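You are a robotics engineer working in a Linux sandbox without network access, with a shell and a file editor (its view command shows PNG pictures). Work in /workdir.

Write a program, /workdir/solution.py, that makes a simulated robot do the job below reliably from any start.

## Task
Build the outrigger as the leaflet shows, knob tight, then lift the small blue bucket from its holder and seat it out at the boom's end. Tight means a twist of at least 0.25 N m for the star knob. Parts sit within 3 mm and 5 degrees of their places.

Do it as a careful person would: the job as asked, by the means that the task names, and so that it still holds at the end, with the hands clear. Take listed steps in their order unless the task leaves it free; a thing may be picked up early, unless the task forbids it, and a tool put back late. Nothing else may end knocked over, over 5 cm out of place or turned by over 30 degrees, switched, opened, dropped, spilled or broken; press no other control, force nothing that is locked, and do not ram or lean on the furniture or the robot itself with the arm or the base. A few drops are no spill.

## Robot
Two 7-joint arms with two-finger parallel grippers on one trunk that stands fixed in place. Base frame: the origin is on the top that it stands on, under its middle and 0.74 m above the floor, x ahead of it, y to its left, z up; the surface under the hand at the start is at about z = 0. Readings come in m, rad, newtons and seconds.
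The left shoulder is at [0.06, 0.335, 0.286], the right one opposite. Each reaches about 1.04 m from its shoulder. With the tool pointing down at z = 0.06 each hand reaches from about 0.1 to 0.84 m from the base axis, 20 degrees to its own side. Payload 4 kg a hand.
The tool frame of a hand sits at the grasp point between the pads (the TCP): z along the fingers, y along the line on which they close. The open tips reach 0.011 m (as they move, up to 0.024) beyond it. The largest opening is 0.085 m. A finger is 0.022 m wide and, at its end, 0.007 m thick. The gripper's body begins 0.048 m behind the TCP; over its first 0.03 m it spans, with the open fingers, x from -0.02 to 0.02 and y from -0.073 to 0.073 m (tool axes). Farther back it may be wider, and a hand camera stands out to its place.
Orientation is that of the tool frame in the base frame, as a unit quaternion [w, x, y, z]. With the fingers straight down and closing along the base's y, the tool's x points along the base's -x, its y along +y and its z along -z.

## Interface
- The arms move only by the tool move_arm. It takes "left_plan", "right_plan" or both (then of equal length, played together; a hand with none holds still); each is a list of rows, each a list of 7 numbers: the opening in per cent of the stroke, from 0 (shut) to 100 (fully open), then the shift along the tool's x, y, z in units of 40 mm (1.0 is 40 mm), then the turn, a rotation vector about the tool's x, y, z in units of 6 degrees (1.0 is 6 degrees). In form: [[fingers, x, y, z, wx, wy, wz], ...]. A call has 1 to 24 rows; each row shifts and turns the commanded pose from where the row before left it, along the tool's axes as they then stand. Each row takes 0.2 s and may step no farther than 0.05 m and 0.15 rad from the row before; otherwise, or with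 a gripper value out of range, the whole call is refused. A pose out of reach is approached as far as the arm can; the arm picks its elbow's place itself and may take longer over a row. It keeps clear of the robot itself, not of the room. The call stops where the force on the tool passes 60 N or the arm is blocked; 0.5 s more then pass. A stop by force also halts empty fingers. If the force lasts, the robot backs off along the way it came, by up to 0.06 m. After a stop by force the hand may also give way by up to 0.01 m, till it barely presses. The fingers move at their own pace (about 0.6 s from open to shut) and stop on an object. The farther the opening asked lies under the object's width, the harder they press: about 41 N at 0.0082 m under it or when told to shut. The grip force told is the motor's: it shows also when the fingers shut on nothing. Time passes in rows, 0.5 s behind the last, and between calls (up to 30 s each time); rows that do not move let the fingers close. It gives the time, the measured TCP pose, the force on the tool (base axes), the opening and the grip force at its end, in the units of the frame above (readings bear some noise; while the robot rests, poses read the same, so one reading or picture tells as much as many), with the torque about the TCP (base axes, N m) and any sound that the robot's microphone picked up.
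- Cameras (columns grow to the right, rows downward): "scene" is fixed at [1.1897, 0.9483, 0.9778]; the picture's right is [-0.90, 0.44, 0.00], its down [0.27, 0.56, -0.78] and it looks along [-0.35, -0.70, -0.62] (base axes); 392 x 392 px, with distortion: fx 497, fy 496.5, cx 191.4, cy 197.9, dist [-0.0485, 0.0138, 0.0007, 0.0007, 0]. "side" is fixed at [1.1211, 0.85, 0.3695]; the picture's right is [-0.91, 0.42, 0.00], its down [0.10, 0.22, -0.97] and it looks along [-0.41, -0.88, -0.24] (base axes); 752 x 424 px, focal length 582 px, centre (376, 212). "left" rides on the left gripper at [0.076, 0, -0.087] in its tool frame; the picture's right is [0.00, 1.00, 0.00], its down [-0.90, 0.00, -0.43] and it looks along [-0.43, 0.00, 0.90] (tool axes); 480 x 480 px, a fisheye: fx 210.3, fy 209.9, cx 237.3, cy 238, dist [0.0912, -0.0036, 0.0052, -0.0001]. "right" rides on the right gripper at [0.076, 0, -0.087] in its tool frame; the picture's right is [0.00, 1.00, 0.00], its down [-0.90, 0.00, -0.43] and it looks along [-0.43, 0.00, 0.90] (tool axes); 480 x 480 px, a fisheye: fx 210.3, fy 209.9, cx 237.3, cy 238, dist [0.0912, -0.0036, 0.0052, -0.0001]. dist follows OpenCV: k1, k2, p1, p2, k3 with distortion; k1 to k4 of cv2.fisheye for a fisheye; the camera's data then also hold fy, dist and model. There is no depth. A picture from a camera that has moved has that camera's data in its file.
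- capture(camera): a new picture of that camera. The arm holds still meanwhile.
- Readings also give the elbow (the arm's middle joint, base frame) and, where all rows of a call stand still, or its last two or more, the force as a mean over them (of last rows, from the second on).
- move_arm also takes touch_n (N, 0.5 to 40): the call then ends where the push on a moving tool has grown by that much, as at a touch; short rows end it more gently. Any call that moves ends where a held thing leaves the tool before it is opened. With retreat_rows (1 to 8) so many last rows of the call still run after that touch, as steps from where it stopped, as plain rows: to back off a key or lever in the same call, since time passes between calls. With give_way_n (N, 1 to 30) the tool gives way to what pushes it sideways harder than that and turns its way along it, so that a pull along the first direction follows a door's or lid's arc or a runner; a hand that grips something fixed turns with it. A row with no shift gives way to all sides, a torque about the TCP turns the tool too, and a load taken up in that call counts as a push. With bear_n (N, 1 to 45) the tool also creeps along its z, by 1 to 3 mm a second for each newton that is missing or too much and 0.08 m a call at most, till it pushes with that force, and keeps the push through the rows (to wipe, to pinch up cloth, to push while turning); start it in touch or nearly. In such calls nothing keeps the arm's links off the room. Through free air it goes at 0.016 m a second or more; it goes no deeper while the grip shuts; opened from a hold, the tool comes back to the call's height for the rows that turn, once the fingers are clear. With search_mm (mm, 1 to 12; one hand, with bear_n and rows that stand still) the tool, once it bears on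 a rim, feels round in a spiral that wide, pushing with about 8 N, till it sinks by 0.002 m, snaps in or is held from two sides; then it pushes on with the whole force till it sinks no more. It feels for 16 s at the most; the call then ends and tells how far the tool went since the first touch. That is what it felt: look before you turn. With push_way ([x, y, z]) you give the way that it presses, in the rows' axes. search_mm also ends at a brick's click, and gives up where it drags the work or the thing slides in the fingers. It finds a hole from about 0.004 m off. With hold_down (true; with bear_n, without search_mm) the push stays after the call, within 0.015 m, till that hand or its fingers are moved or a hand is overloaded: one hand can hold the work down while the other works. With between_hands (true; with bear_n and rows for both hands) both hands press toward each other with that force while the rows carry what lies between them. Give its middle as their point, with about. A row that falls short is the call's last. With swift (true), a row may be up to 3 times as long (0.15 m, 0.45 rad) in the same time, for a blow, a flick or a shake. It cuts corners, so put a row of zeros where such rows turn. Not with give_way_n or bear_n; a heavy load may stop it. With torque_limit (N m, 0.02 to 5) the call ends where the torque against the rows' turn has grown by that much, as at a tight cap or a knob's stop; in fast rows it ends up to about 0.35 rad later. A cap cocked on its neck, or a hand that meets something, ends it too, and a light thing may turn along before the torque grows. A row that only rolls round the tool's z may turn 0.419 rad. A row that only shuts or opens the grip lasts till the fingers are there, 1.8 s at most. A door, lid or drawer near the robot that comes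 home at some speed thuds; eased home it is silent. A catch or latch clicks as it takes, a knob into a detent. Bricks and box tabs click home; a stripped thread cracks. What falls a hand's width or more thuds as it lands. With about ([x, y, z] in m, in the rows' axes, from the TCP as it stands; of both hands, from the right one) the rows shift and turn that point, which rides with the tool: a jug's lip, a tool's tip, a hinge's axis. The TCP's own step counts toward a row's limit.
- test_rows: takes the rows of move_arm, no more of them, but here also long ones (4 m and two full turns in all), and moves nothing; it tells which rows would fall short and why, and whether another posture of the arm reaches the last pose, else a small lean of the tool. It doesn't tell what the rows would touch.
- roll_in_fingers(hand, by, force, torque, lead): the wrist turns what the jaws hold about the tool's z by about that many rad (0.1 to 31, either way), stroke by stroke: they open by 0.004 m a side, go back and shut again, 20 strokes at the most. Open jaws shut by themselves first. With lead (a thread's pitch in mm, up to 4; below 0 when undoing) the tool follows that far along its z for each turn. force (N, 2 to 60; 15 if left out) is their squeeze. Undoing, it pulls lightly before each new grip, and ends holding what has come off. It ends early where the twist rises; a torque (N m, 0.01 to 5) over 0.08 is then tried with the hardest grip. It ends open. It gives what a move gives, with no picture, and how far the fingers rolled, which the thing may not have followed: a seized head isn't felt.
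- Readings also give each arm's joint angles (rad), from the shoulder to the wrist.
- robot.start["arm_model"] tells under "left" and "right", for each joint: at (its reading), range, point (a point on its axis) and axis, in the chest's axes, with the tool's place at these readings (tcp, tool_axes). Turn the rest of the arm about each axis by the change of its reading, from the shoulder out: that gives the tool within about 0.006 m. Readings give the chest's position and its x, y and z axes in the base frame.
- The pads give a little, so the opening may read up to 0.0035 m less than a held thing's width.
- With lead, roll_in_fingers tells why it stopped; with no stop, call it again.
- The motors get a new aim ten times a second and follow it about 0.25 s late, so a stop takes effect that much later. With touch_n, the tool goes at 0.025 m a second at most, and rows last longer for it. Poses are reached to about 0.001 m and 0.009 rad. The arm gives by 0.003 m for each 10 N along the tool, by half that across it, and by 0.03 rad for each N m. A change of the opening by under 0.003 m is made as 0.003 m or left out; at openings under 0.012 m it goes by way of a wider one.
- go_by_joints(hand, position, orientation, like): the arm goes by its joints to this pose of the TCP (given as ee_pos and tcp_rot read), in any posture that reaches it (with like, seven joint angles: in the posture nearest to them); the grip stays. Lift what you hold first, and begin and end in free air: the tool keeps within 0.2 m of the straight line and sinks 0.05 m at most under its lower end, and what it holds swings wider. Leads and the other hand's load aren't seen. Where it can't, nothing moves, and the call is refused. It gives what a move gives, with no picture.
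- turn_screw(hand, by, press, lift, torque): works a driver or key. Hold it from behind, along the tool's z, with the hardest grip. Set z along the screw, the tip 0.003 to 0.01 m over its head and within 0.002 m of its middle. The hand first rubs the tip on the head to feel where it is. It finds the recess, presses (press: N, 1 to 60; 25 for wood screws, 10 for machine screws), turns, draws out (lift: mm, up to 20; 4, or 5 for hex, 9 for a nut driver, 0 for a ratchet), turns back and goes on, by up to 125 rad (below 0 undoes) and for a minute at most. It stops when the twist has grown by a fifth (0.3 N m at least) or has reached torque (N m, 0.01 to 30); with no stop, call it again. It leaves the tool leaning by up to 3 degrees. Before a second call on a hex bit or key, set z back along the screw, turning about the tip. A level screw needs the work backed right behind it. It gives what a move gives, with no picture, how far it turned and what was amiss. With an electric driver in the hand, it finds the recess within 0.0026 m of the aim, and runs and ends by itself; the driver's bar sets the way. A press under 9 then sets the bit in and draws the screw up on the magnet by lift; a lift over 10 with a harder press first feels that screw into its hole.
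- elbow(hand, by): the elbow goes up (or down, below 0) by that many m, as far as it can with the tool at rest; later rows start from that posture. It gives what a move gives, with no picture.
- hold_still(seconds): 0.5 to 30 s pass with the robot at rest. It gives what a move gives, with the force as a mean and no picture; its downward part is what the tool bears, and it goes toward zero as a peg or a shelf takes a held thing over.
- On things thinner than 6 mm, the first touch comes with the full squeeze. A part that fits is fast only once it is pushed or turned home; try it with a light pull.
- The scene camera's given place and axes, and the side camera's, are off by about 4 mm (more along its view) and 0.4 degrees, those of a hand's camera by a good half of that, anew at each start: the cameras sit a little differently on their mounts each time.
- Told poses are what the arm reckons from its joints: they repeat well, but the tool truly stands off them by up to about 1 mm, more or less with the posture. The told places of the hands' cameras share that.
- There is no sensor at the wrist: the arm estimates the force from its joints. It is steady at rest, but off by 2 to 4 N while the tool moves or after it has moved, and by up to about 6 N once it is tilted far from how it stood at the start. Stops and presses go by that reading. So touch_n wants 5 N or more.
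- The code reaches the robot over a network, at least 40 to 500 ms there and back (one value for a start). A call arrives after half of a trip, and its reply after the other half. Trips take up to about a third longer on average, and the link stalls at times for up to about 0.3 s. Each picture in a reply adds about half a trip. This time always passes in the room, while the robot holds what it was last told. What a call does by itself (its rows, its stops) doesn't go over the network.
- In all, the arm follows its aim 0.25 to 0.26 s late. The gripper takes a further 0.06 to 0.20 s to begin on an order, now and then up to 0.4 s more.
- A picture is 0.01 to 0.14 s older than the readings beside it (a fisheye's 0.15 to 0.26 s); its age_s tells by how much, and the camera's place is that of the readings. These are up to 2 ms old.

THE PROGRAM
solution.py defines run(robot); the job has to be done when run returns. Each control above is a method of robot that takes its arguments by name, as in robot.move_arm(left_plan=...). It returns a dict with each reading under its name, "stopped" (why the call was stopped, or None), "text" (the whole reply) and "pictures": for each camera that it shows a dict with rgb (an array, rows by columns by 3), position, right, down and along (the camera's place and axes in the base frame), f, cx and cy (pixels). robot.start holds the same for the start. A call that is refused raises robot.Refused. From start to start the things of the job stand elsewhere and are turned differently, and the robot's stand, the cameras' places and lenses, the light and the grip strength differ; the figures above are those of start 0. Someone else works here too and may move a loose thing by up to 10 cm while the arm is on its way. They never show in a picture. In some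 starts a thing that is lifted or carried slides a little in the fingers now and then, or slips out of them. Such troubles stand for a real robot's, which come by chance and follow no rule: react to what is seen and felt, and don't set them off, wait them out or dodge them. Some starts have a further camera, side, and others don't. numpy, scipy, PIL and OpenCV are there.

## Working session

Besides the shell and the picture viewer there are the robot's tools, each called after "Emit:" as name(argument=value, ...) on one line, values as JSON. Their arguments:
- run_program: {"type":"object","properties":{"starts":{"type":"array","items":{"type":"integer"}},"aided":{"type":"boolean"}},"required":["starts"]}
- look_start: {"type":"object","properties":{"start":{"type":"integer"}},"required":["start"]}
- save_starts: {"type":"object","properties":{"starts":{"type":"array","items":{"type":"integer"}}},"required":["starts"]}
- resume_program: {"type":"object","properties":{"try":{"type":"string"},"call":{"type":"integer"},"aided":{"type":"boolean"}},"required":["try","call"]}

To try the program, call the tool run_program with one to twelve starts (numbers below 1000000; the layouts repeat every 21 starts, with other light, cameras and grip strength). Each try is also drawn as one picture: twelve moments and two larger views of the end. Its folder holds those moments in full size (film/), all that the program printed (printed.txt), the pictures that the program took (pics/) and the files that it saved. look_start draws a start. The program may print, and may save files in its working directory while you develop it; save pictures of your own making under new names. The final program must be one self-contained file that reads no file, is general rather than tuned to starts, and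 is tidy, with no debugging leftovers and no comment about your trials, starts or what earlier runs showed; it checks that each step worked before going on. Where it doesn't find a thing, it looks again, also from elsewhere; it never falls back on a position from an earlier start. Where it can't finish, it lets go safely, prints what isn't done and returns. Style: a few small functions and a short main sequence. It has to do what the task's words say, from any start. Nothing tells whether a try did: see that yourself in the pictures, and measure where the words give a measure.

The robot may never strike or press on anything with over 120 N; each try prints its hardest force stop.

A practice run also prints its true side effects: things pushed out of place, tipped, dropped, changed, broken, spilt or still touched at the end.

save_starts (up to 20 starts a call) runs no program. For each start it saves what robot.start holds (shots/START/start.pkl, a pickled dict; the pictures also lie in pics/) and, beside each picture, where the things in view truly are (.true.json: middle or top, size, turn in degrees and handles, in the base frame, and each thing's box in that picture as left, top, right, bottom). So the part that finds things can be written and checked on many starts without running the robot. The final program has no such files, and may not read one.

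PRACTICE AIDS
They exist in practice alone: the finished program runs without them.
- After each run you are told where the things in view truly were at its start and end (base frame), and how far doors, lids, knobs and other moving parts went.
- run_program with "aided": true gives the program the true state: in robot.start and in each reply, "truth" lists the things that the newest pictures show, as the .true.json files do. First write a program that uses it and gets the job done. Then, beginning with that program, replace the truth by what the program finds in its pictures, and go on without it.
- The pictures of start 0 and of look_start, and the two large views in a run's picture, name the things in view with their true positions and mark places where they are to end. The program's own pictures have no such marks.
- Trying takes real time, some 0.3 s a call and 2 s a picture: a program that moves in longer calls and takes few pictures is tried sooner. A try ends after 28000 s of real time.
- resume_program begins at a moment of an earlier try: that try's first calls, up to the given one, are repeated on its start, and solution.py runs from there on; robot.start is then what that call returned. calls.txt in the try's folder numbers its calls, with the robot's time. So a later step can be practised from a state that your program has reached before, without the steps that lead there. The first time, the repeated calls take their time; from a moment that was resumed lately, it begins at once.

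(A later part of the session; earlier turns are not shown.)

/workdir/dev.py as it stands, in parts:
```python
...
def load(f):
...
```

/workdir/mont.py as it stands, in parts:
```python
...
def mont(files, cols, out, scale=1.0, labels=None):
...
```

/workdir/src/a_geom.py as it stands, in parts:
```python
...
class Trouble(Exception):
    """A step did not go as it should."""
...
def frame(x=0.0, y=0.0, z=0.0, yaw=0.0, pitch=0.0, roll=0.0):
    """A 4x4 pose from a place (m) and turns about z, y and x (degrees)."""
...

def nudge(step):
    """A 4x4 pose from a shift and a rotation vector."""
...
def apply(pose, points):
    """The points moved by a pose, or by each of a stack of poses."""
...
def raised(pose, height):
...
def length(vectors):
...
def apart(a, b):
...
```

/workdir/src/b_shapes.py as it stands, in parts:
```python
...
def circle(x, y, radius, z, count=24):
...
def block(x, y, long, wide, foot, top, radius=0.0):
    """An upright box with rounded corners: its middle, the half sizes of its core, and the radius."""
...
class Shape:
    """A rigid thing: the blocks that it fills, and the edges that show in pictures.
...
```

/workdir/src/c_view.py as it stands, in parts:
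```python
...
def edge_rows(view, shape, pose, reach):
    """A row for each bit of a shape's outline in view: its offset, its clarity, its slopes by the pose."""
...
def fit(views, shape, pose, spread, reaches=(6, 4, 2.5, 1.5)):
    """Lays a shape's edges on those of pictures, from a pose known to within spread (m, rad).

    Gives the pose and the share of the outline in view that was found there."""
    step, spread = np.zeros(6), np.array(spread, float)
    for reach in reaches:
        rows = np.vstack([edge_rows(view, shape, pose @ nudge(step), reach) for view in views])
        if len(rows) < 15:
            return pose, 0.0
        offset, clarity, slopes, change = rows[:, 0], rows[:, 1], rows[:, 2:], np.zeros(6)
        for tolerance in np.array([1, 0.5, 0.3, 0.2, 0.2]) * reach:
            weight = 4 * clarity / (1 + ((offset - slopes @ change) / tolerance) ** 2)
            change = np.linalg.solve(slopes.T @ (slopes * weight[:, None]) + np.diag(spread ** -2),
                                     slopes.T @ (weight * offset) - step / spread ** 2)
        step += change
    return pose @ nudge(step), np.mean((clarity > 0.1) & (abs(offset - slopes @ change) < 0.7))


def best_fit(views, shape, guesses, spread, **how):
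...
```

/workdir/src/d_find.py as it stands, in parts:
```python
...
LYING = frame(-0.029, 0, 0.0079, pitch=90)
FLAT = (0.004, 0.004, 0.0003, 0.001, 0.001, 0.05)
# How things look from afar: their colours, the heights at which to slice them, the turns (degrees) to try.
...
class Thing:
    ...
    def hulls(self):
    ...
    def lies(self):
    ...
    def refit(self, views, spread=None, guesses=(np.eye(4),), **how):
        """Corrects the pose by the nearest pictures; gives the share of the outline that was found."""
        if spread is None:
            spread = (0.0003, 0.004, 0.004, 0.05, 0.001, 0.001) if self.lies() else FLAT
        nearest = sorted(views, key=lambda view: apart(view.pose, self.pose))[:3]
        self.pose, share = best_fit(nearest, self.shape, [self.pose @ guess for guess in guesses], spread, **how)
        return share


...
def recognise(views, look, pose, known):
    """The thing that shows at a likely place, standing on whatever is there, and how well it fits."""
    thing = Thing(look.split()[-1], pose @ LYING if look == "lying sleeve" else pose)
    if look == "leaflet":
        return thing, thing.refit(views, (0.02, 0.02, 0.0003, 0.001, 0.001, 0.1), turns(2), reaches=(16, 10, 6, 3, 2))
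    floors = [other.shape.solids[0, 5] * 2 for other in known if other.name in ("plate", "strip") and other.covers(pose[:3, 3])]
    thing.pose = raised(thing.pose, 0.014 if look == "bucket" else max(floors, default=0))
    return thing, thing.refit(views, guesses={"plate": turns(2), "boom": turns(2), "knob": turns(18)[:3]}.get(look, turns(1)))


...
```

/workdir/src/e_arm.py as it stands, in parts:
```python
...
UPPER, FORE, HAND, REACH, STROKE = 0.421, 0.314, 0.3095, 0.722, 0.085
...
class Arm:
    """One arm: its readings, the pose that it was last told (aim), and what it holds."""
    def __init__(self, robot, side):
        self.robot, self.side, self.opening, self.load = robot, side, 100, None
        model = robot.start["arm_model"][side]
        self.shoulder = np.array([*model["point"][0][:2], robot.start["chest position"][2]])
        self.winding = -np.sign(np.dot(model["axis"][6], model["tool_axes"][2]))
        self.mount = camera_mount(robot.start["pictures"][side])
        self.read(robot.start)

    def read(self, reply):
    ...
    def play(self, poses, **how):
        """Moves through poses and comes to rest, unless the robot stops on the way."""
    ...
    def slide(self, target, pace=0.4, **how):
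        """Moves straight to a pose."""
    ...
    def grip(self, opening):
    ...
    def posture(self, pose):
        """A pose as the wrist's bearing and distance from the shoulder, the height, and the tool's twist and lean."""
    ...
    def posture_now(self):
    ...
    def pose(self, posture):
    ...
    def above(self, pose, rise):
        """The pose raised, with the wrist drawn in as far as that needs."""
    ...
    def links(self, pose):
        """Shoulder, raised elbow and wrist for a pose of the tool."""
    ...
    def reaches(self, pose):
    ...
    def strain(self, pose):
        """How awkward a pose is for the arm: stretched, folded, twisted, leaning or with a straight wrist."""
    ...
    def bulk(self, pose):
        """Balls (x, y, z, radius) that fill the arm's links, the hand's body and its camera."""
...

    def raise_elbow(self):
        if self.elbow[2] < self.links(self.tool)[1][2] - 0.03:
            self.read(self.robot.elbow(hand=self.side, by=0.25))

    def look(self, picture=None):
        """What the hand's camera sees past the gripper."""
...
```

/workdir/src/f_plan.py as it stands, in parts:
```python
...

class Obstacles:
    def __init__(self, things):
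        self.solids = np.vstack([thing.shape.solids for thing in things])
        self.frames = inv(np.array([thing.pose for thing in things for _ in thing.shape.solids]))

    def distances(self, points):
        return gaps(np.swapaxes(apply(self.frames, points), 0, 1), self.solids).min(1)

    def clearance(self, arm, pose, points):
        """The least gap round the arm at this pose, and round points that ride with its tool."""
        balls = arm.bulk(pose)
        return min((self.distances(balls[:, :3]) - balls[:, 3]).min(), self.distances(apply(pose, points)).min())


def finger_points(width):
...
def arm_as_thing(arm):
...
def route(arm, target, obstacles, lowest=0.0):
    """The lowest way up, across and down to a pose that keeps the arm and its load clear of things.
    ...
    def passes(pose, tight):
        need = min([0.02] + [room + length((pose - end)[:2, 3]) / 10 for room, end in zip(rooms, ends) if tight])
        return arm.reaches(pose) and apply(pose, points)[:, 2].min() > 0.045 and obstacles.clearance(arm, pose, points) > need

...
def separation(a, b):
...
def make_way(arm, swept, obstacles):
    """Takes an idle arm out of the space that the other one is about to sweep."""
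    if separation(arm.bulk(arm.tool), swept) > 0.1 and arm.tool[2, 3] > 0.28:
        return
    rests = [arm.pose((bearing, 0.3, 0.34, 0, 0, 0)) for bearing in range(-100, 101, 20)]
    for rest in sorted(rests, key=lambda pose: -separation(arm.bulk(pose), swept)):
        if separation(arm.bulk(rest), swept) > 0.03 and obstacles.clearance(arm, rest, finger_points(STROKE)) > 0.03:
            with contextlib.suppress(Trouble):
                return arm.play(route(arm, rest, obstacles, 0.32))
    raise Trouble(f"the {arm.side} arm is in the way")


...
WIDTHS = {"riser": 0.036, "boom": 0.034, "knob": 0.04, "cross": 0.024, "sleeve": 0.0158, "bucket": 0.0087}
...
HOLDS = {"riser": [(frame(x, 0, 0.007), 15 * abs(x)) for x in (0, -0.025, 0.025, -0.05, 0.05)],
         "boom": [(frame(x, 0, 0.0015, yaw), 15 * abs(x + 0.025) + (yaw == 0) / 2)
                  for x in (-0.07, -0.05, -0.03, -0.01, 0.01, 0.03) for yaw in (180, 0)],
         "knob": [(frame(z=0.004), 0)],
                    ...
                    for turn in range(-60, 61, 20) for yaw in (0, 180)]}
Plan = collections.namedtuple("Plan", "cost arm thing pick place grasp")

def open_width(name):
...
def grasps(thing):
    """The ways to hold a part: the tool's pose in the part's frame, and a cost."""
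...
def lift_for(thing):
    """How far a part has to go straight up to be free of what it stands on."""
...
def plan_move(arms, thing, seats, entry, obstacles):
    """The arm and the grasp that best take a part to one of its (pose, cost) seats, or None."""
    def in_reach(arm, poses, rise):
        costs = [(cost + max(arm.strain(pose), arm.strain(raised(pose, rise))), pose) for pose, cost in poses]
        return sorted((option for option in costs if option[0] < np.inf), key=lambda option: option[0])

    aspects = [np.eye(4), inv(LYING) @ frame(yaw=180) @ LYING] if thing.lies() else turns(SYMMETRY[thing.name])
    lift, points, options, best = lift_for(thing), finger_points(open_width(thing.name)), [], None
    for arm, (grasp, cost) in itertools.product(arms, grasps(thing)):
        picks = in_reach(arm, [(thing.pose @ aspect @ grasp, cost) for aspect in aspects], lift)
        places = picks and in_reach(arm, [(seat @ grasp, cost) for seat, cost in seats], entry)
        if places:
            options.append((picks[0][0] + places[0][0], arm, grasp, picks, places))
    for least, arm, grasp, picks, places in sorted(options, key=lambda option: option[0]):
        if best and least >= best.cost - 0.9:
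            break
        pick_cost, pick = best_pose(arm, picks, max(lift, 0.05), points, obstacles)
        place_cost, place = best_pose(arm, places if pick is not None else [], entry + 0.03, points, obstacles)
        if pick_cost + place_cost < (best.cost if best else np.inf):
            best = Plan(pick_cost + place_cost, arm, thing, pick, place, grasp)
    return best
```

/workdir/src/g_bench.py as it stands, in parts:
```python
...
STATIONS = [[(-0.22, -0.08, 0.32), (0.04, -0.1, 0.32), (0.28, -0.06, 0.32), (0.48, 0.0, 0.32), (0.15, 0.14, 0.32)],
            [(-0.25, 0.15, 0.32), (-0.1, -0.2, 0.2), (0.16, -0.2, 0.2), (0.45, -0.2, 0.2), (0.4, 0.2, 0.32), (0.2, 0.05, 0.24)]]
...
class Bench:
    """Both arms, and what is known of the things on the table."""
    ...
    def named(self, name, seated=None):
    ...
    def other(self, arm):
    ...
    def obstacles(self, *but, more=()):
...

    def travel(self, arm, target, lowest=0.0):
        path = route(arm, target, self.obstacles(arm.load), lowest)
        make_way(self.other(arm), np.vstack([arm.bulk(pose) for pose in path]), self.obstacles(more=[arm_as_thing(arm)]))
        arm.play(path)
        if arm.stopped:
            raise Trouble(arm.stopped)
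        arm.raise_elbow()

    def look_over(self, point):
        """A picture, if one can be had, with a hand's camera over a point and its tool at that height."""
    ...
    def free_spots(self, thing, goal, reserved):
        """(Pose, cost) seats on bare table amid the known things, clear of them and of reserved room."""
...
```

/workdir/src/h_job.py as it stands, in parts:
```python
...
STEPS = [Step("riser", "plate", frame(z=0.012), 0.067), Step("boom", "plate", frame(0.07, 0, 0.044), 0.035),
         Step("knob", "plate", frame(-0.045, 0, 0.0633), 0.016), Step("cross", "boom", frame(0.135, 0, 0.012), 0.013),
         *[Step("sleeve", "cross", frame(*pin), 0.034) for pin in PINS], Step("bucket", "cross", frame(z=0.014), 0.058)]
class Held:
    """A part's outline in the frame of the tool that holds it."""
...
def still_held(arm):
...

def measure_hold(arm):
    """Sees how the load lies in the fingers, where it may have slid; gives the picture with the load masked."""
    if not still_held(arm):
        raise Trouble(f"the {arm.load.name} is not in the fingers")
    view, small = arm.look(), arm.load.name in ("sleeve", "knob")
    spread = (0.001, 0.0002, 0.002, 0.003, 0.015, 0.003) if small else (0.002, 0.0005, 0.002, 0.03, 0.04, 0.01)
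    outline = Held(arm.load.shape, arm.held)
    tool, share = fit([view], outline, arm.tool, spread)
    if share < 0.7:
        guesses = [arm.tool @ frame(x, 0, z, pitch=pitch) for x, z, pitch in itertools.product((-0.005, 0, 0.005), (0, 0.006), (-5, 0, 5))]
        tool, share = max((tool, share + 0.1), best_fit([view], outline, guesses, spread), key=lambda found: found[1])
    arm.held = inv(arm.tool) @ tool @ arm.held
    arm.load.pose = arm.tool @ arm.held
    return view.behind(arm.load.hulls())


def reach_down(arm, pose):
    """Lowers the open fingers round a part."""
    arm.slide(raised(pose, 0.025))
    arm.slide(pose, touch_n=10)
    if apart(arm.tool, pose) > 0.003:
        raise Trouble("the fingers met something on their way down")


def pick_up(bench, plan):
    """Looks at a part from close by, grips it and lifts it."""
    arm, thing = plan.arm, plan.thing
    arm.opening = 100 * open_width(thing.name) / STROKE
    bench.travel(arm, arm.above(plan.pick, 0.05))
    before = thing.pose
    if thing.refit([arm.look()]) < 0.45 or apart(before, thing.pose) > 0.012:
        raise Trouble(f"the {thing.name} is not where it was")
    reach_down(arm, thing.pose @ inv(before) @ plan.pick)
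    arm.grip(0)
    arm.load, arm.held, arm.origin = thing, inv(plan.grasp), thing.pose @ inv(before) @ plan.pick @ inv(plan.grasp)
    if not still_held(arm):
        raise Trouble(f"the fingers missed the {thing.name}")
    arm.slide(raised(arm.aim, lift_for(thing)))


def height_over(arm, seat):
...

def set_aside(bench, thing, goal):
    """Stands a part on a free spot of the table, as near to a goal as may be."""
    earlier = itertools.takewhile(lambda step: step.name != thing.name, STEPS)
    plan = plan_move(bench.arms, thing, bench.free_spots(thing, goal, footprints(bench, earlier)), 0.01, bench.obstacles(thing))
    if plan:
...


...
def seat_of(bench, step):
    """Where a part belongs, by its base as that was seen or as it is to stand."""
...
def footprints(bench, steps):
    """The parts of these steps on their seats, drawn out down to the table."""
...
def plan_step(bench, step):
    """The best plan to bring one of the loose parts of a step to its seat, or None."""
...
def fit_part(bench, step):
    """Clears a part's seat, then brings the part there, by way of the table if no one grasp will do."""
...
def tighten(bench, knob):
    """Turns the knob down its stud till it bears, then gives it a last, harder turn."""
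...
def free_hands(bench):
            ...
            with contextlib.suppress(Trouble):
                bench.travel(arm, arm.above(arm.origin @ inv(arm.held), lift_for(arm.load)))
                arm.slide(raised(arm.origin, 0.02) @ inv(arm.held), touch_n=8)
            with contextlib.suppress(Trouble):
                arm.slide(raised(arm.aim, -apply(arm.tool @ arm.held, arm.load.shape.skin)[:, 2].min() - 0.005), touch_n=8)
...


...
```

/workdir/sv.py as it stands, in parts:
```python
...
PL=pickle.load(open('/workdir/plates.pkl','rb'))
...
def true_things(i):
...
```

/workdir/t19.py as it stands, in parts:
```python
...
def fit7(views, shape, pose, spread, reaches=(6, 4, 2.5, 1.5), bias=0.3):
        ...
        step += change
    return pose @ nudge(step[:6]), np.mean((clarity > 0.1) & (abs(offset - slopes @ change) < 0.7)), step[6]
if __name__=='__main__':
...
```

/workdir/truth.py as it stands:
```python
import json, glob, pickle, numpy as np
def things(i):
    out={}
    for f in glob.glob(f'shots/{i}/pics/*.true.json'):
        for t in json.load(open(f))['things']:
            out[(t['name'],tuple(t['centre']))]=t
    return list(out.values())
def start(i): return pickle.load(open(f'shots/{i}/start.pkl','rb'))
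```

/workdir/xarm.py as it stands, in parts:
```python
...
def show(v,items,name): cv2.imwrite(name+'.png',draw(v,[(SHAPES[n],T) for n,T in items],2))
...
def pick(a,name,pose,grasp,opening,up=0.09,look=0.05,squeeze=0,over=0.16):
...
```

```bash
cd /workdir; cp -r src old/src_025; python3 - <<'E'
import re
def sub(f,a,b,n=1):
    s=open(f).read(); assert s.count(a)>=1,(f,a); open(f,'w').write(s.replace(a,b) if n==0 else s.replace(a,b,n))
# edge bias
sub('src/c_view.py','''    Gives the pose and the share of the outline in view that was found there."""
    step, spread = np.zeros(6), np.array(spread, float)
    for reach in reaches:
        rows = np.vstack([edge_rows(view, shape, pose @ nudge(step), reach) for view in views])
        if len(rows) < 15:
            return pose, 0.0
        offset, clarity, slopes, change = rows[:, 0], rows[:, 1], rows[:, 2:], np.zeros(6)
''','''    A seventh unknown takes up the part of a pixel by which blur swells or shrinks the whole outline.
    Gives the pose and the share of the outline in view that was found there."""
    step, spread = np.zeros(7), np.array([*spread, 0.4])
    for reach in reaches:
        rows = np.vstack([edge_rows(view, shape, pose @ nudge(step[:6]), reach) for view in views])
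        if len(rows) < 15:
            return pose, 0.0
        offset, clarity, slopes, change = rows[:, 0] - step[6], rows[:, 1], np.c_[rows[:, 2:], np.ones(len(rows))], np.zeros(7)
''')
sub('src/c_view.py','return pose @ nudge(step), np.mean','return pose @ nudge(step[:6]), np.mean')
sub('src/d_find.py','FLAT = (0.004, 0.004, 0.0003, 0.001, 0.001, 0.05)','FLAT = (0.004, 0.004, 0.00005, 0.0002, 0.0002, 0.05)')
sub('src/d_find.py','spread = (0.0003, 0.004, 0.004, 0.05, 0.001, 0.001) if self.lies() else FLAT','spread = np.take(FLAT, (2, 1, 0, 5, 4, 3)) if self.lies() else FLAT')
sub('src/d_find.py','(0.02, 0.02, 0.0003, 0.001, 0.001, 0.1)','(0.02, 0.02, *FLAT[2:5], 0.1)')
# mirrored posture
sub('src/e_arm.py','''        self.winding = -np.sign(np.dot(model["axis"][6], model["tool_axes"][2]))
''','''        self.winding = np.sign(model["axis"][0][2])
''')
sub('src/e_arm.py','''    def raise_elbow(self):''','''    def mirrored(self):
        """Whether the arm reaches backward over its shoulder, which leaves its first joint little room."""
        return abs(self.winding * np.degrees(self.joints[0]) - self.posture(self.tool)[0]) > 80

    def face_forward(self):
        bearing, _, _, twist, _, _ = self.winding * np.radians(self.posture_now())
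        orientation = np.roll(Rotation.from_matrix(self.tool[:3, :3]).as_quat(), 1)
        self.read(self.robot.go_by_joints(hand=self.side, position=self.tool[:3, 3].tolist(), orientation=orientation.tolist(),
                                          like=[bearing, 0.4, 0, 1.4, 0, 1.3, twist]))

    def raise_elbow(self):''')
# planning
sub('src/f_plan.py','''apply(pose, points)[:, 2].min() > 0.045 and''','''apply(pose, points)[:, 2].min() > (0.045 if tight else 0.1) and''')
sub('src/f_plan.py','''    rests = [arm.pose((bearing, 0.3, 0.34, 0, 0, 0)) for bearing in range(-100, 101, 20)]
    for rest in sorted(rests, key=lambda pose: -separation(arm.bulk(pose), swept)):
''','''    rests = [arm.pose((bearing, radius, z, 0, 0, 0)) for bearing in range(-135, 136, 15) for radius, z in RESTS]
    for rest in sorted(rests, key=lambda pose: apart(pose, arm.tool) / 20 - min(separation(arm.bulk(pose), swept), 0.2)):
''')
sub('src/f_plan.py','''class Obstacles:''','''# Where an idle hand may wait: the wrist's distance from the shoulder and the tool's height.
RESTS = [(0.36, 0.34), (0.36, 0.55), (0.55, 0.38)]


class Obstacles:''')
sub('src/f_plan.py','''15 * abs(x + 0.025) + (yaw == 0) / 2)
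                  for x in (-0.07, -0.05, -0.03, -0.01, 0.01, 0.03) for yaw in (180, 0)],''','''50 * abs(x - 0.003) + (yaw == 0) / 2)
                  for x in (0.003, -0.007, 0.013, -0.017, 0.023) for yaw in (180, 0)],''')
sub('src/f_plan.py','''best = Plan(pick_cost + place_cost, arm, thing, pick, place, grasp)''','''best = Plan(pick_cost + place_cost, arm, thing, pick, place, inv(grasp) if thing.lies() else inv(pick) @ thing.pose)''')
sub('src/f_plan.py','"cost arm thing pick place grasp"','"cost arm thing pick place held"')
sub('src/g_bench.py','''    def travel(self, arm, target, lowest=0.0):
        path = route(arm, target, self.obstacles(arm.load), lowest)
        make_way(self.other(arm), np.vstack([arm.bulk(pose) for pose in path]), self.obstacles(more=[arm_as_thing(arm)]))
        arm.play(path)
        if arm.stopped:
            raise Trouble(arm.stopped)
        arm.raise_elbow()
''','''    def follow(self, arm, path):
        make_way(self.other(arm), np.vstack([arm.bulk(pose) for pose in path]), self.obstacles(more=[arm_as_thing(arm)]))
        arm.play(path)
        if arm.stopped:
            raise Trouble(arm.stopped.split(";")[0].split(": ")[-1])

    def travel(self, arm, target, lowest=0.0):
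        """Takes an arm to a pose, clear of the things and of the other arm, and leaves its elbow high."""
        if arm.mirrored() and not arm.load:
            with contextlib.suppress(Trouble, self.robot.Refused):
                self.follow(arm, route(arm, arm.above(arm.aim, 0.42 - arm.aim[2, 3]), self.obstacles()))
                arm.face_forward()
        self.follow(arm, route(arm, target, self.obstacles(arm.load), lowest))
        arm.raise_elbow()
''')
s=open('src/h_job.py').read()
a=s.index('def measure_hold'); b=s.index('def set_aside')
s=s[:a]+'''def measure_hold(arm):
    """Sees how the load lies in the fingers, where it may have slid; gives the picture with the load masked."""
    if not still_held(arm):
        raise Trouble(f"the {arm.load.name} is not in the fingers")
    view, small = arm.look(), arm.load.name in ("sleeve", "knob")
    spread = (0.002, 0.0002, 0.003, 0.003, 0.02, 0.003) if small else (0.002, 0.0005, 0.002, 0.03, 0.04, 0.01)
    outline = Held(arm.load.shape, arm.held)
    tool, share = fit([view], outline, arm.tool, spread)
    if share < 0.7:
        slides = itertools.product((-0.006, 0, 0.006), (0, 0.006, 0.012), (-10, -5, 0, 5, 10))
        guesses = [arm.tool @ frame(x, 0, z, pitch=pitch) for x, z, pitch in slides]
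        tool, share = max((tool, share + 0.1), best_fit([view], outline, guesses, spread), key=lambda found: found[1])
    arm.held = inv(arm.tool) @ tool @ arm.held
    arm.load.pose = arm.tool @ arm.held
    return view.behind(arm.load.hulls())


def reach_down(arm, pose):
    """Lowers the open fingers round a part."""
    arm.slide(raised(pose, 0.025))
    arm.slide(pose, touch_n=10)
    if apart(arm.tool, pose) > 0.003:
        raise Trouble("the fingers met something on their way down")


def pick_up(bench, plan):
    """Looks at a part from close by, grips it and lifts it."""
    arm, thing = plan.arm, plan.thing
    arm.opening = 100 * open_width(thing.name) / STROKE
    bench.travel(arm, arm.above(plan.pick, 0.05))
    before = thing.pose
    if thing.refit([arm.look()]) < 0.45 or apart(before, thing.pose) > 0.012:
        raise Trouble(f"the {thing.name} is not where it was")
    arm.origin = thing.pose @ inv(before) @ plan.pick
    reach_down(arm, arm.origin)
    arm.grip(0)
    arm.load, arm.held = thing, plan.held
    if not still_held(arm):
        raise Trouble(f"the fingers missed the {thing.name}")
    arm.slide(raised(arm.aim, lift_for(thing)))


def height_over(arm, seat):
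    return (arm.tool @ arm.held)[2, 3] - seat[2, 3]


def lower_onto(arm, seat, entry):
    """Lowers the load, feeling round for the hole where it lands too high; tells whether it can be let go.

    A sleeve that is on its pin slides home by itself; to press or pull on it would lever the cross off."""
    home = max(entry - 0.008, 0.003) if arm.load.name == "sleeve" else 0.003
    arm.slide(raised(seat, entry + 0.006) @ inv(arm.held), touch_n=12)
    for searches in range(3, -1, -1):
        if height_over(arm, seat) > 0.001:
            arm.slide(raised(arm.aim, -height_over(arm, seat) - 0.001), touch_n=8)
        if height_over(arm, seat) < home or not still_held(arm):
            return True
        if searches:
            arm.play([arm.aim], bear_n=8, search_mm=4, push_way=(-arm.tool[2, :3]).tolist())
    return False


def let_go(arm):
    """Opens the fingers and draws them up and clear."""
    thing, arm.load = arm.load, None
    arm.grip(100 * open_width(thing.name) / STROKE)
    arm.slide(raised(arm.aim, 0.025))
    arm.slide(arm.above(arm.aim, 0.03))


def sits_on(views, thing, seat):
    """Whether pictures show a part on its seat; the part's pose is set to what they show."""
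    thing.pose = seat
    return bool(views) and thing.refit(views) > 0.4 and apart(thing.pose, seat) < 0.004


def carry(bench, plan, entry, base=None):
    """Takes a part to the planned place, which goes with its base, and sees it resting there."""
    arm, thing, planned = plan.arm, plan.thing, plan.place @ plan.held
    pick_up(bench, plan)
    measure_hold(arm)
    bench.travel(arm, arm.above(planned @ inv(arm.held), entry + 0.025))
    for _ in range(3):
        view, seat, seen = measure_hold(arm), planned, copy.copy(base)
        if base and seen.refit([view], (0.001, 0.001, *FLAT[2:5], 0.005)) > 0.45:
            seat = seen.pose @ inv(base.pose) @ planned
        if lower_onto(arm, seat, entry):
            let_go(arm)
            if sits_on([arm.look()], thing, seat) or sits_on(bench.look_over(seat[:3, 3] + 0.2 * UP), thing, seat):
                return
            break
        arm.slide(raised(arm.aim, entry + 0.02 - height_over(arm, seat)))
    raise Trouble(f"the {thing.name} did not go onto its seat")


'''+s[b:]
s=s.replace('''                bench.travel(arm, arm.above(arm.origin @ inv(arm.held), lift_for(arm.load)))
                arm.slide(raised(arm.origin, 0.02) @ inv(arm.held), touch_n=8)
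''','''                bench.travel(arm, arm.above(arm.origin @ inv(arm.held), lift_for(arm.load)))
                arm.slide(raised(arm.origin, 0.02) @ inv(arm.held), touch_n=8)
''')
s=s.replace('''    arm.origin = thing.pose @ inv(before) @ plan.pick
    reach_down(arm, arm.origin)
    arm.grip(0)
    arm.load, arm.held = thing, plan.held
''','''    reach_down(arm, thing.pose @ inv(before) @ plan.pick)
    arm.grip(0)
    arm.load, arm.held, arm.origin = thing, plan.held, arm.tool @ plan.held
''')
open('src/h_job.py','w').write(s)
E
cat > t21.py <<'E'
# the whole program's motions on true layouts, with no robot and no pictures
from sv import *
import dev
class R:
    class Refused(Exception): pass
out=[]; rows=[0]
def fplay(s,poses,**how):
    for p in poses:
        if not s.reaches(p) and length(s.links(p)[2]-s.shoulder)>0.733: out.append('UNREACH')
    tw=s.posture_now()[3]
    for p in poses: t=s.posture(p)[3]; tw=t+360*round((tw-t)/360)
    rows[0]+=len(poses)+5
    s.tool=s.aim=poses[-1]; s.stopped=''; s.joints=[s.winding*np.radians(s.posture(s.tool)[0]),.4,0,0,0,0,s.winding*np.radians(tw)]; s.elbow=s.links(s.tool)[1]
    s.width=s.opening*STROKE/100
    if s.opening==0: s.width=WIDTHS[CUR[0].name]
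    if s.load: s.load.pose=s.tool@s.held
CUR=[None]
Arm.play=fplay; Arm.mirrored=lambda s:False; Arm.raise_elbow=lambda s:None
class V:
    def behind(s,h): return s
Arm.look=lambda s,p=None:V(); Thing.refit=lambda s,*a,**k:1.0
dev.measure_hold=lambda a:V(); dev.twist_up=lambda *a:True; dev.camera_mount=lambda p:CAMERA_MOUNT
dev.evidence=lambda v,p,c:np.ones(len(p))
_carry=dev.carry
def carry(bench,plan,entry,base=None):
    a=plan.arm; tilt=np.degrees(np.arccos(min(1,-plan.pick[2,2]))); CUR[0]=plan.thing
    out.append(f"{plan.thing.name[:4]}{'' if base else '>TABLE'}:{a.side[0]} c{plan.cost:.1f}"+(f" t{tilt:.0f}" if tilt>9 else '')+(f" r{abs(np.degrees(np.arcsin(plan.pick[2,1]))):.0f}" if abs(plan.pick[2,1])>.01 and plan.thing.name!='bucket' else ''))
    _carry(bench,plan,entry,base)
dev.carry=carry
def bench_for(i,things=None):
    r=R(); r.start=start(i); b=Bench(r); b.plate=Thing('plate',PL[i%21]); b.plate.seated=True
    b.fixtures.append(Thing("limit", b.plate.pose, Shape([block(-0.6, 0, 0.3, 3, 0, 1.2)])))
    b.things=[b.plate]
    n=sum(len(b.look_over(apply(b.plate.pose,np.array(s)))) for s in STATIONS[0])
    if n<5: out.append(f'views {n}')
    b.things=[b.plate]+(things or true_things(i))
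    if not b.named('holder'): b.things.append(Thing('holder',raised(b.named('bucket')[0].pose,-.014)))
    return b
def whole(i,things=None):
    t0=time.time(); out.clear(); rows[0]=0; b=bench_for(i,things); ok=True
    try:
        for st in STEPS:
            p=fit_part(b,st)
            if st.name=='knob': tighten(b,p)
    except Trouble as e: out.append('FAIL '+str(e)); ok=False
    return ok,f"{i} "+' | '.join(out)+f' ({time.time()-t0:.0f}s, {rows[0]} rows)',b
if __name__=='__main__':
    for i in map(int,sys.argv[1:]): print(whole(i)[1],flush=True)
E
(python3 t21.py 0 1 2 3 4 5 6 7 8 9 10 > v/o1.txt 2>&1 &  python3 t21.py 11 12 13 14 15 16 17 18 19 20 > v/o2.txt 2>&1; wait); cat v/o1.txt v/o2.txt
```

```text
0 rise:r c1.2 | boom:r c1.8 t15 | knob:r c0.3 t10 | cros:l c0.0 | slee:l c0.0 | slee:l c0.3 t10 | slee:l c1.1 t20 | slee:r c1.4 t30 | buck:r c0.3 (7s, 1335 rows)
1 slee>TABLE:r c0.1 | rise:r c0.1 | boom:l c0.2 | knob:r c0.7 t20 | cros:r c0.0 | slee:r c0.0 | slee:r c0.0 | slee:l c0.0 | slee:r c0.7 t15 | buck:r c0.2 (28s, 1716 rows)
2 rise:l c0.0 | slee>TABLE:l c0.0 | boom:l c0.2 | knob:l c4.2 t50 | FAIL there is no clear way for the left arm (8s, 604 rows)
3 rise:r c0.1 | boom:r c6.3 t12 r7 | knob:r c0.6 t10 | slee>TABLE:l c0.0 | cros:l c0.0 | slee:l c0.0 | slee:l c0.0 | slee:l c0.3 t10 | slee:r c0.3 t10 | buck:r c0.2 (7s, 1479 rows)
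4 rise:l c0.0 | boom:r c1.0 t15 | knob:r c0.0 | cros:r c0.0 | slee:r c0.0 | slee:r c0.0 | slee:l c0.0 | slee:l c0.0 | buck:r c0.2 (12s, 1576 rows)
5 rise:l c0.1 | boom:r c0.7 | knob:r c0.5 t15 | cros:l c0.0 | slee:r c0.0 | slee:r c0.0 | slee:r c0.0 | slee:l c1.5 t30 | buck:l c0.6 t13 | FAIL the right arm is in the way (21s, 1266 rows)
/workdir/src/f_plan.py:128: UserWarning: Gimbal lock detected. Setting third angle to zero since it is not possible to uniquely determine all angles.
  costs = [(cost + max(arm.strain(pose), arm.strain(raised(pose, rise))), pose) for pose, cost in poses]
6 rise:r c0.4 t10 | boom:r c5.4 t17 r7 | knob:r c0.7 t20 | slee>TABLE:l c0.0 | cros:l c0.0 | slee:l c0.0 | slee:l c0.0 | slee:l c0.3 t10 | FAIL there is no way to bring the sleeve to its seat (6s, 1183 rows)
7 rise:r c0.1 | slee>TABLE:l c0.0 | boom:r c4.4 t16 r5 | knob:r c2.0 | slee>TABLE:l c0.0 | cros:l c0.0 | slee:l c0.0 | slee:r c0.0 | slee:l c0.3 t10 | slee:r c2.6 t10 | buck:r c0.3 (10s, 1643 rows)
8 slee>TABLE:r c0.2 | rise:r c0.1 | boom:r c0.4 | knob:r c0.0 | cros:r c0.0 | slee:r c0.0 | slee:r c0.0 | slee:r c0.4 t10 | slee:r c0.7 t10 | buck:r c0.3 (8s, 1432 rows)
9 slee>TABLE:r c0.0 | rise:l c0.0 | slee>TABLE:l c0.0 | boom:l c0.2 | knob:r c0.4 t10 | cros:r c0.0 | slee:r c0.0 | slee:l c0.0 | slee:r c0.0 | slee:l c0.0 | buck:r c0.2 (20s, 1803 rows)
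10 rise:l c0.7 | boom:r c1.2 t15 | knob:l c0.8 t20 | slee>TABLE:r c0.7 | cros:r c0.2 | slee:r c0.0 | slee:r c0.0 | slee:r c0.1 | slee:l c0.3 t10 | buck:r c2.8 (9s, 1638 rows)
11 rise:l c0.0 | slee>TABLE:r c0.0 | boom:l c0.2 | knob:r c1.3 t20 | cros:r c0.0 | slee:r c0.0 | slee:r c0.0 | slee:r c0.0 | slee:r c0.3 t10 | buck:r c0.2 (14s, 1589 rows)
12 rise:l c0.0 | cros>TABLE:r c0.0 | boom:r c0.5 | knob:r c0.3 t10 | cros:r c0.0 | slee:r c0.0 | slee:r c0.0 | slee:r c0.0 | slee:r c0.9 t20 | buck:r c0.2 (15s, 1689 rows)
13 rise:r c1.3 | boom:r c6.8 t31 r6 | knob:r c0.0 | slee>TABLE:l c0.0 | cros:l c0.0 | slee:r c0.0 | slee:r c0.3 t10 | slee:l c0.0 | slee:r c0.6 t10 | buck:r c0.1 (8s, 1463 rows)
14 rise:l c0.0 | boom:l c1.5 t10 | knob:r c0.7 t20 | cros:r c0.0 | slee:r c0.0 | slee:l c0.0 | slee:r c0.3 | slee:r c0.3 t10 | buck:r c0.2 (12s, 1476 rows)
15 rise:l c0.2 | boom:r c0.8 | knob:l c0.0 | cros:r c0.9 t20 | slee:r c0.0 | slee:r c0.0 | slee:r c0.0 | slee:r c0.0 | buck:l c1.2 (9s, 1484 rows)
16 slee>TABLE:r c0.0 | rise:l c0.0 | cros>TABLE:r c0.0 | slee>TABLE:r c0.0 | boom:l c0.2 | knob:l c0.7 t20 | cros:r c0.0 | slee:r c0.0 | slee:r c0.0 | slee:l c0.0 | slee:l c0.0 | buck:r c0.2 (19s, 2045 rows)
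17 rise:r c0.1 | cros>TABLE:l c0.0 | boom:r c5.0 t16 r5 | knob:r c0.3 t10 | cros:l c0.0 | slee:r c0.3 t10 | slee:r c0.3 t10 | slee:l c0.0 | slee:r c1.3 t30 | buck:r c0.4 (10s, 1532 rows)
18 slee>TABLE:r c0.1 | rise:r c0.2 | slee>TABLE:l c0.0 | boom:r c6.3 t17 r9 | knob:r c0.3 t10 | cros:l c0.0 | slee:r c0.1 | slee:l c0.3 t10 | slee:l c0.3 t10 | slee:l c0.7 t20 | buck:r c0.3 (8s, 1592 rows)
19 rise:l c0.0 | boom:l c0.2 | knob:r c0.3 t10 | cros:r c0.0 | slee:r c0.3 t10 | slee:l c0.5 t15 | slee:r c0.7 t15 | slee:r c1.1 | buck:r c0.2 (15s, 1550 rows)
20 rise:r c0.1 | boom:r c7.2 t17 r9 | knob:r c0.3 t10 | slee>TABLE:l c0.0 | cros:l c0.0 | slee:r c0.3 t10 | slee:l c0.3 t10 | slee:l c0.3 t10 | slee:r c0.7 | buck:r c0.4 (13s, 1540 rows)
```

```bash
cd /workdir; cat > topmap.py <<'E'
from sv import *
def topmap(i,things=None,extra=(),S=500):
    im=np.full((560,620,3),255,np.uint8); Ti=inv(PL[i%21])
    px=lambda p:np.c_[(p[:,0]+.55)*S,(0.72-p[:,1])*S].astype(np.int32)
    for t in (things or true_things(i)+[Thing('plate',PL[i%21])]):
        for h in t.hulls(): cv2.polylines(im,[cv2.convexHull(px(apply(Ti,h)))],True,{'knob':(0,0,255),'bucket':(255,0,0),'sleeve':(0,0,0),'cross':(0,128,255)}.get(t.name,(130,130,130)),1,cv2.LINE_AA)
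    for s in(1,-1):
        c=px(apply(Ti,np.array([[.06,.335*s,0]])))[0]; cv2.circle(im,tuple(c.tolist()),int(.055*S),(0,160,0),2); cv2.circle(im,tuple(c.tolist()),int(.7*S),(150,220,150),1); cv2.putText(im,'LR'[s<0],tuple(c.tolist()),0,.6,(0,100,0),2)
    for e in extra: cv2.polylines(im,[px(apply(Ti,np.array(e)))],False,(255,0,255),1)
    cv2.putText(im,str(i),(5,20),0,.7,(0,0,0),2); return im
if __name__=='__main__': mont([topmap(int(i)) for i in sys.argv[1:]],3,'v/a.png',0.8)
E
python3 topmap.py 2 5 6
```

```text
(no output)
```

View /workdir/v/a.png

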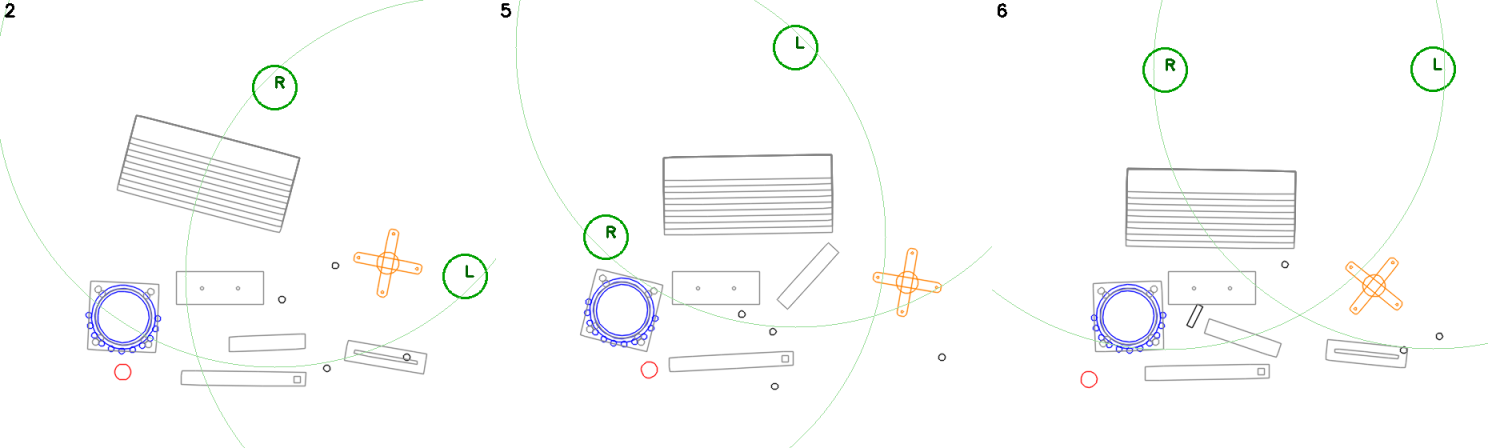

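```bash
cd /workdir; cat > t22.py <<'E'
from t21 import *
import traceback
b=bench_for(2)
for st in STEPS[:2]: fit_part(b,st)
p=plan_step(b,STEPS[2]); a=p.arm; print(a.posture(p.pick),a.posture(p.place),P(inv(b.plate.pose)@p.pick))
ob=b.obstacles(p.thing); pts=finger_points(open_width('knob'))
for z in(0,.02,.05,.08,.11,.14,.17,.2): q=a.above(p.pick,z); print(z,round(ob.clearance(a,q,pts),3),a.posture(q))
try: carry(b,p,.016,b.plate)
except Trouble: print(traceback.format_exc()[-900:])
print('---5')
b=bench_for(5)
for st in STEPS[:-1]: fit_part(b,st)
p=plan_step(b,STEPS[-1]); a=p.arm; o=b.other(a); print(a.posture(p.pick),a.posture(p.place),P(inv(b.plate.pose)@p.pick),o.posture(o.tool))
a.opening=100*open_width('bucket')/STROKE
path=route(a,a.above(p.pick,.05),b.obstacles()); swept=np.vstack([a.bulk(q) for q in path])
ob=b.obstacles(more=[arm_as_thing(a)])
for be in range(-135,136,15):
    print(be,[(round(separation(o.bulk(q),swept),2),round(ob.clearance(o,q,finger_points(STROKE)),2)) for q in [o.pose((be,r,z,0,0,0)) for r,z in RESTS]])
E
python3 t22.py 2>&1 | sed 's/np.float64//g'
```

```text
[-17.92   0.69   0.03 -45.08 -50.    -0.  ] [-64.25   0.56   0.09  79.01 -50.02   0.01] [-232.18 -213.58   26.65  -20.1  -128.75   -9.41]
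0 0.011 [-17.92   0.69   0.03 -45.08 -50.    -0.  ]
0.02 0.012 [-17.92   0.69   0.05 -45.08 -50.    -0.  ]
0.05 0.006 [-17.92   0.69   0.08 -45.08 -50.    -0.  ]
0.08 0.009 [-17.92   0.69   0.11 -45.08 -50.    -0.  ]
0.11 0.016 [-17.92   0.69   0.14 -45.08 -50.    -0.  ]
0.14 0.023 [-17.92   0.69   0.17 -45.08 -50.    -0.  ]
0.17 0.036 [-17.92   0.69   0.2  -45.08 -50.    -0.  ]
0.2 0.044 [-17.92   0.69   0.23 -45.08 -50.    -0.  ]
Traceback (most recent call last):
  File "/workdir/t22.py", line 8, in <module>
    try: carry(b,p,.016,b.plate)
         ~~~~~^^^^^^^^^^^^^^^^^^
  File "/workdir/t21.py", line 28, in carry
    _carry(bench,plan,entry,base)
    ~~~~~~^^^^^^^^^^^^^^^^^^^^^^^
  File "/workdir/src/h_job.py", line 105, in carry
    bench.travel(arm, arm.above(planned @ inv(arm.held), entry + 0.025))
    ~~~~~~~~~~~~^^^^^^^^^^^^^^^^^^^^^^^^^^^^^^^^^^^^^^^^^^^^^^^^^^^^^^^^
  File "/workdir/src/g_bench.py", line 39, in travel
    self.follow(arm, route(arm, target, self.obstacles(arm.load), lowest))
                     ~~~~~^^^^^^^^^^^^^^^^^^^^^^^^^^^^^^^^^^^^^^^^^^^^^^^
  File "/workdir/src/f_plan.py", line 54, in route
    raise Trouble(f"there is no clear way for the {arm.side} arm")
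dev.Trouble: there is no clear way for the left arm

---5
[-79.32   0.65   0.15  71.81  -9.89  -8.63] [-39.61   0.47   0.2   46.14  -9.92  -8.64] [-175.57   -8.97  147.21  149.95  -75.24    7.38] [15.    0.36  0.34  0.    0.   -0.  ]
-135 [((0.01), (-0.06)), ((0.03), (-0.06)), ((0.1), (-0.06))]
-120 [((0.01), (-0.06)), ((0.02), (-0.06)), ((0.09), (-0.06))]
-105 [((0.01), (-0.06)), ((0.02), (-0.06)), ((0.07), (-0.06))]
-90 [((0.0), (-0.06)), ((0.01), (-0.06)), ((0.06), (-0.06))]
-75 [((-0.0), (-0.06)), ((0.0), (-0.06)), ((0.04), (-0.06))]
-60 [((-0.01), (0.01)), ((-0.01), (0.01)), ((0.02), (-0.03))]
-45 [((-0.02), (0.05)), ((-0.03), (0.05)), ((-0.01), (0.03))]
-30 [((-0.02), (0.05)), ((-0.04), (0.05)), ((-0.04), (0.03))]
-15 [((-0.03), (0.05)), ((-0.05), (0.05)), ((-0.07), (0.03))]
0 [((-0.03), (0.05)), ((-0.05), (0.05)), ((-0.1), (0.03))]
15 [((-0.03), (0.05)), ((-0.06), (0.05)), ((-0.11), (0.03))]
30 [((-0.09), (0.05)), ((-0.05), (0.05)), ((-0.1), (0.01))]
45 [((-0.09), (0.05)), ((-0.04), (0.05)), ((-0.1), (-0.04))]
60 [((-0.09), (0.05)), ((-0.04), (0.05)), ((-0.11), (-0.05))]
75 [((-0.1), (0.05)), ((-0.04), (0.05)), ((-0.09), (-0.06))]
90 [((-0.05), (-0.02)), ((-0.02), (-0.03)), ((-0.04), (-0.02))]
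105 [((0.0), (-0.05)), ((-0.0), (-0.05)), ((0.01), (-0.05))]
120 [((0.01), (0.02)), ((0.01), (0.02)), ((0.04), (0.02))]
135 [((0.01), (0.05)), ((0.02), (0.05)), ((0.07), (0.03))]
```

```bash
cd /workdir; cat > t22.py <<'E'
from t21 import *
b=bench_for(6)
for st in STEPS[:7]: fit_part(b,st)
t=b.named('sleeve',False)[0]; print(t.lies(),P(inv(b.plate.pose)@t.pose@inv(LYING)))
ob=b.obstacles(t); pts=finger_points(open_width('sleeve'))
for a in b.arms:
  for g,c in grasps(t):
    for asp in [np.eye(4), inv(LYING) @ frame(yaw=180) @ LYING]:
        p=t.pose@asp@g
        print(a.side,a.posture(p),round(a.strain(p),2),[round(ob.clearance(a,raised(p,z),pts),3) for z in(0,.008,.03,.05)], ob.distances(apply(p,pts)).min().round(3))
print(len(b.free_spots(t,seat_of(b,STEPS[7]),footprints(b,STEPS[:4]))))
E
python3 t22.py 2>&1 | sed 's/np.float64//g'
```

```text
True [-42.77 -69.95   1.03  -0.01  -0.06  63.05]
left [-44.14   0.84   0.02  17.14   0.    -0.  ] inf [(0.0), (0.0), (0.01), (0.017)] 0.0
left [ -43.59    0.87    0.02 -163.41    0.     -0.  ] inf [(0.003), (0.005), (0.002), (0.004)] 0.016
left [-48.87   0.67   0.03  21.87 -35.    -0.  ] 0.36 [(0.0), (0.0), (0.0), (0.003)] 0.0
left [ -40.68    1.05    0.03 -166.32  -35.     -0.  ] inf [(0.005), (0.006), (0.0), (0.0)] 0.008
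left [-50.35   0.63   0.03  23.35 -45.    -0.  ] 2.11 [(-0.003), (-0.0), (0.0), (0.0)] 0.0
left [ -40.15    1.09    0.03 -166.85  -45.     -0.  ] inf [(0.006), (0.006), (0.0), (0.0)] 0.008
left [-51.74   0.59   0.02  24.74 -55.    -0.  ] 4.89 [(-0.046), (-0.041), (-0.032), (-0.022)] 0.0
left [ -39.72    1.13    0.02 -167.28  -55.     -0.  ] inf [(0.0), (0.004), (0.0), (0.0)] 0.0
right [  7.02   0.61   0.02 -34.02   0.    -0.  ] 0.0 [(0.0), (0.0), (0.01), (0.017)] 0.0
right [  5.6    0.63   0.02 147.4    0.    -0.  ] 0.93 [(0.014), (0.014), (0.002), (0.004)] 0.016
right [ 19.95   0.47   0.03 -46.95 -35.    -0.  ] 2.53 [(0.0), (0.0), (0.0), (0.003)] 0.0
right [ -1.65   0.79   0.03 154.65 -35.    -0.  ] inf [(-0.046), (-0.043), (-0.035), (-0.029)] 0.008
right [ 24.1    0.44   0.03 -51.1  -45.    -0.  ] 4.52 [(0.0), (0.0), (0.0), (0.0)] 0.0
right [ -2.92   0.83   0.03 155.92 -45.    -0.  ] inf [(-0.059), (-0.056), (-0.048), (-0.041)] 0.008
right [ 28.01   0.42   0.02 -55.01 -55.    -0.  ] 6.11 [(-0.046), (-0.039), (-0.032), (-0.021)] 0.0
right [ -3.9    0.87   0.02 156.9  -55.    -0.  ] inf [(-0.065), (-0.065), (-0.063), (-0.056)] 0.0
304
```

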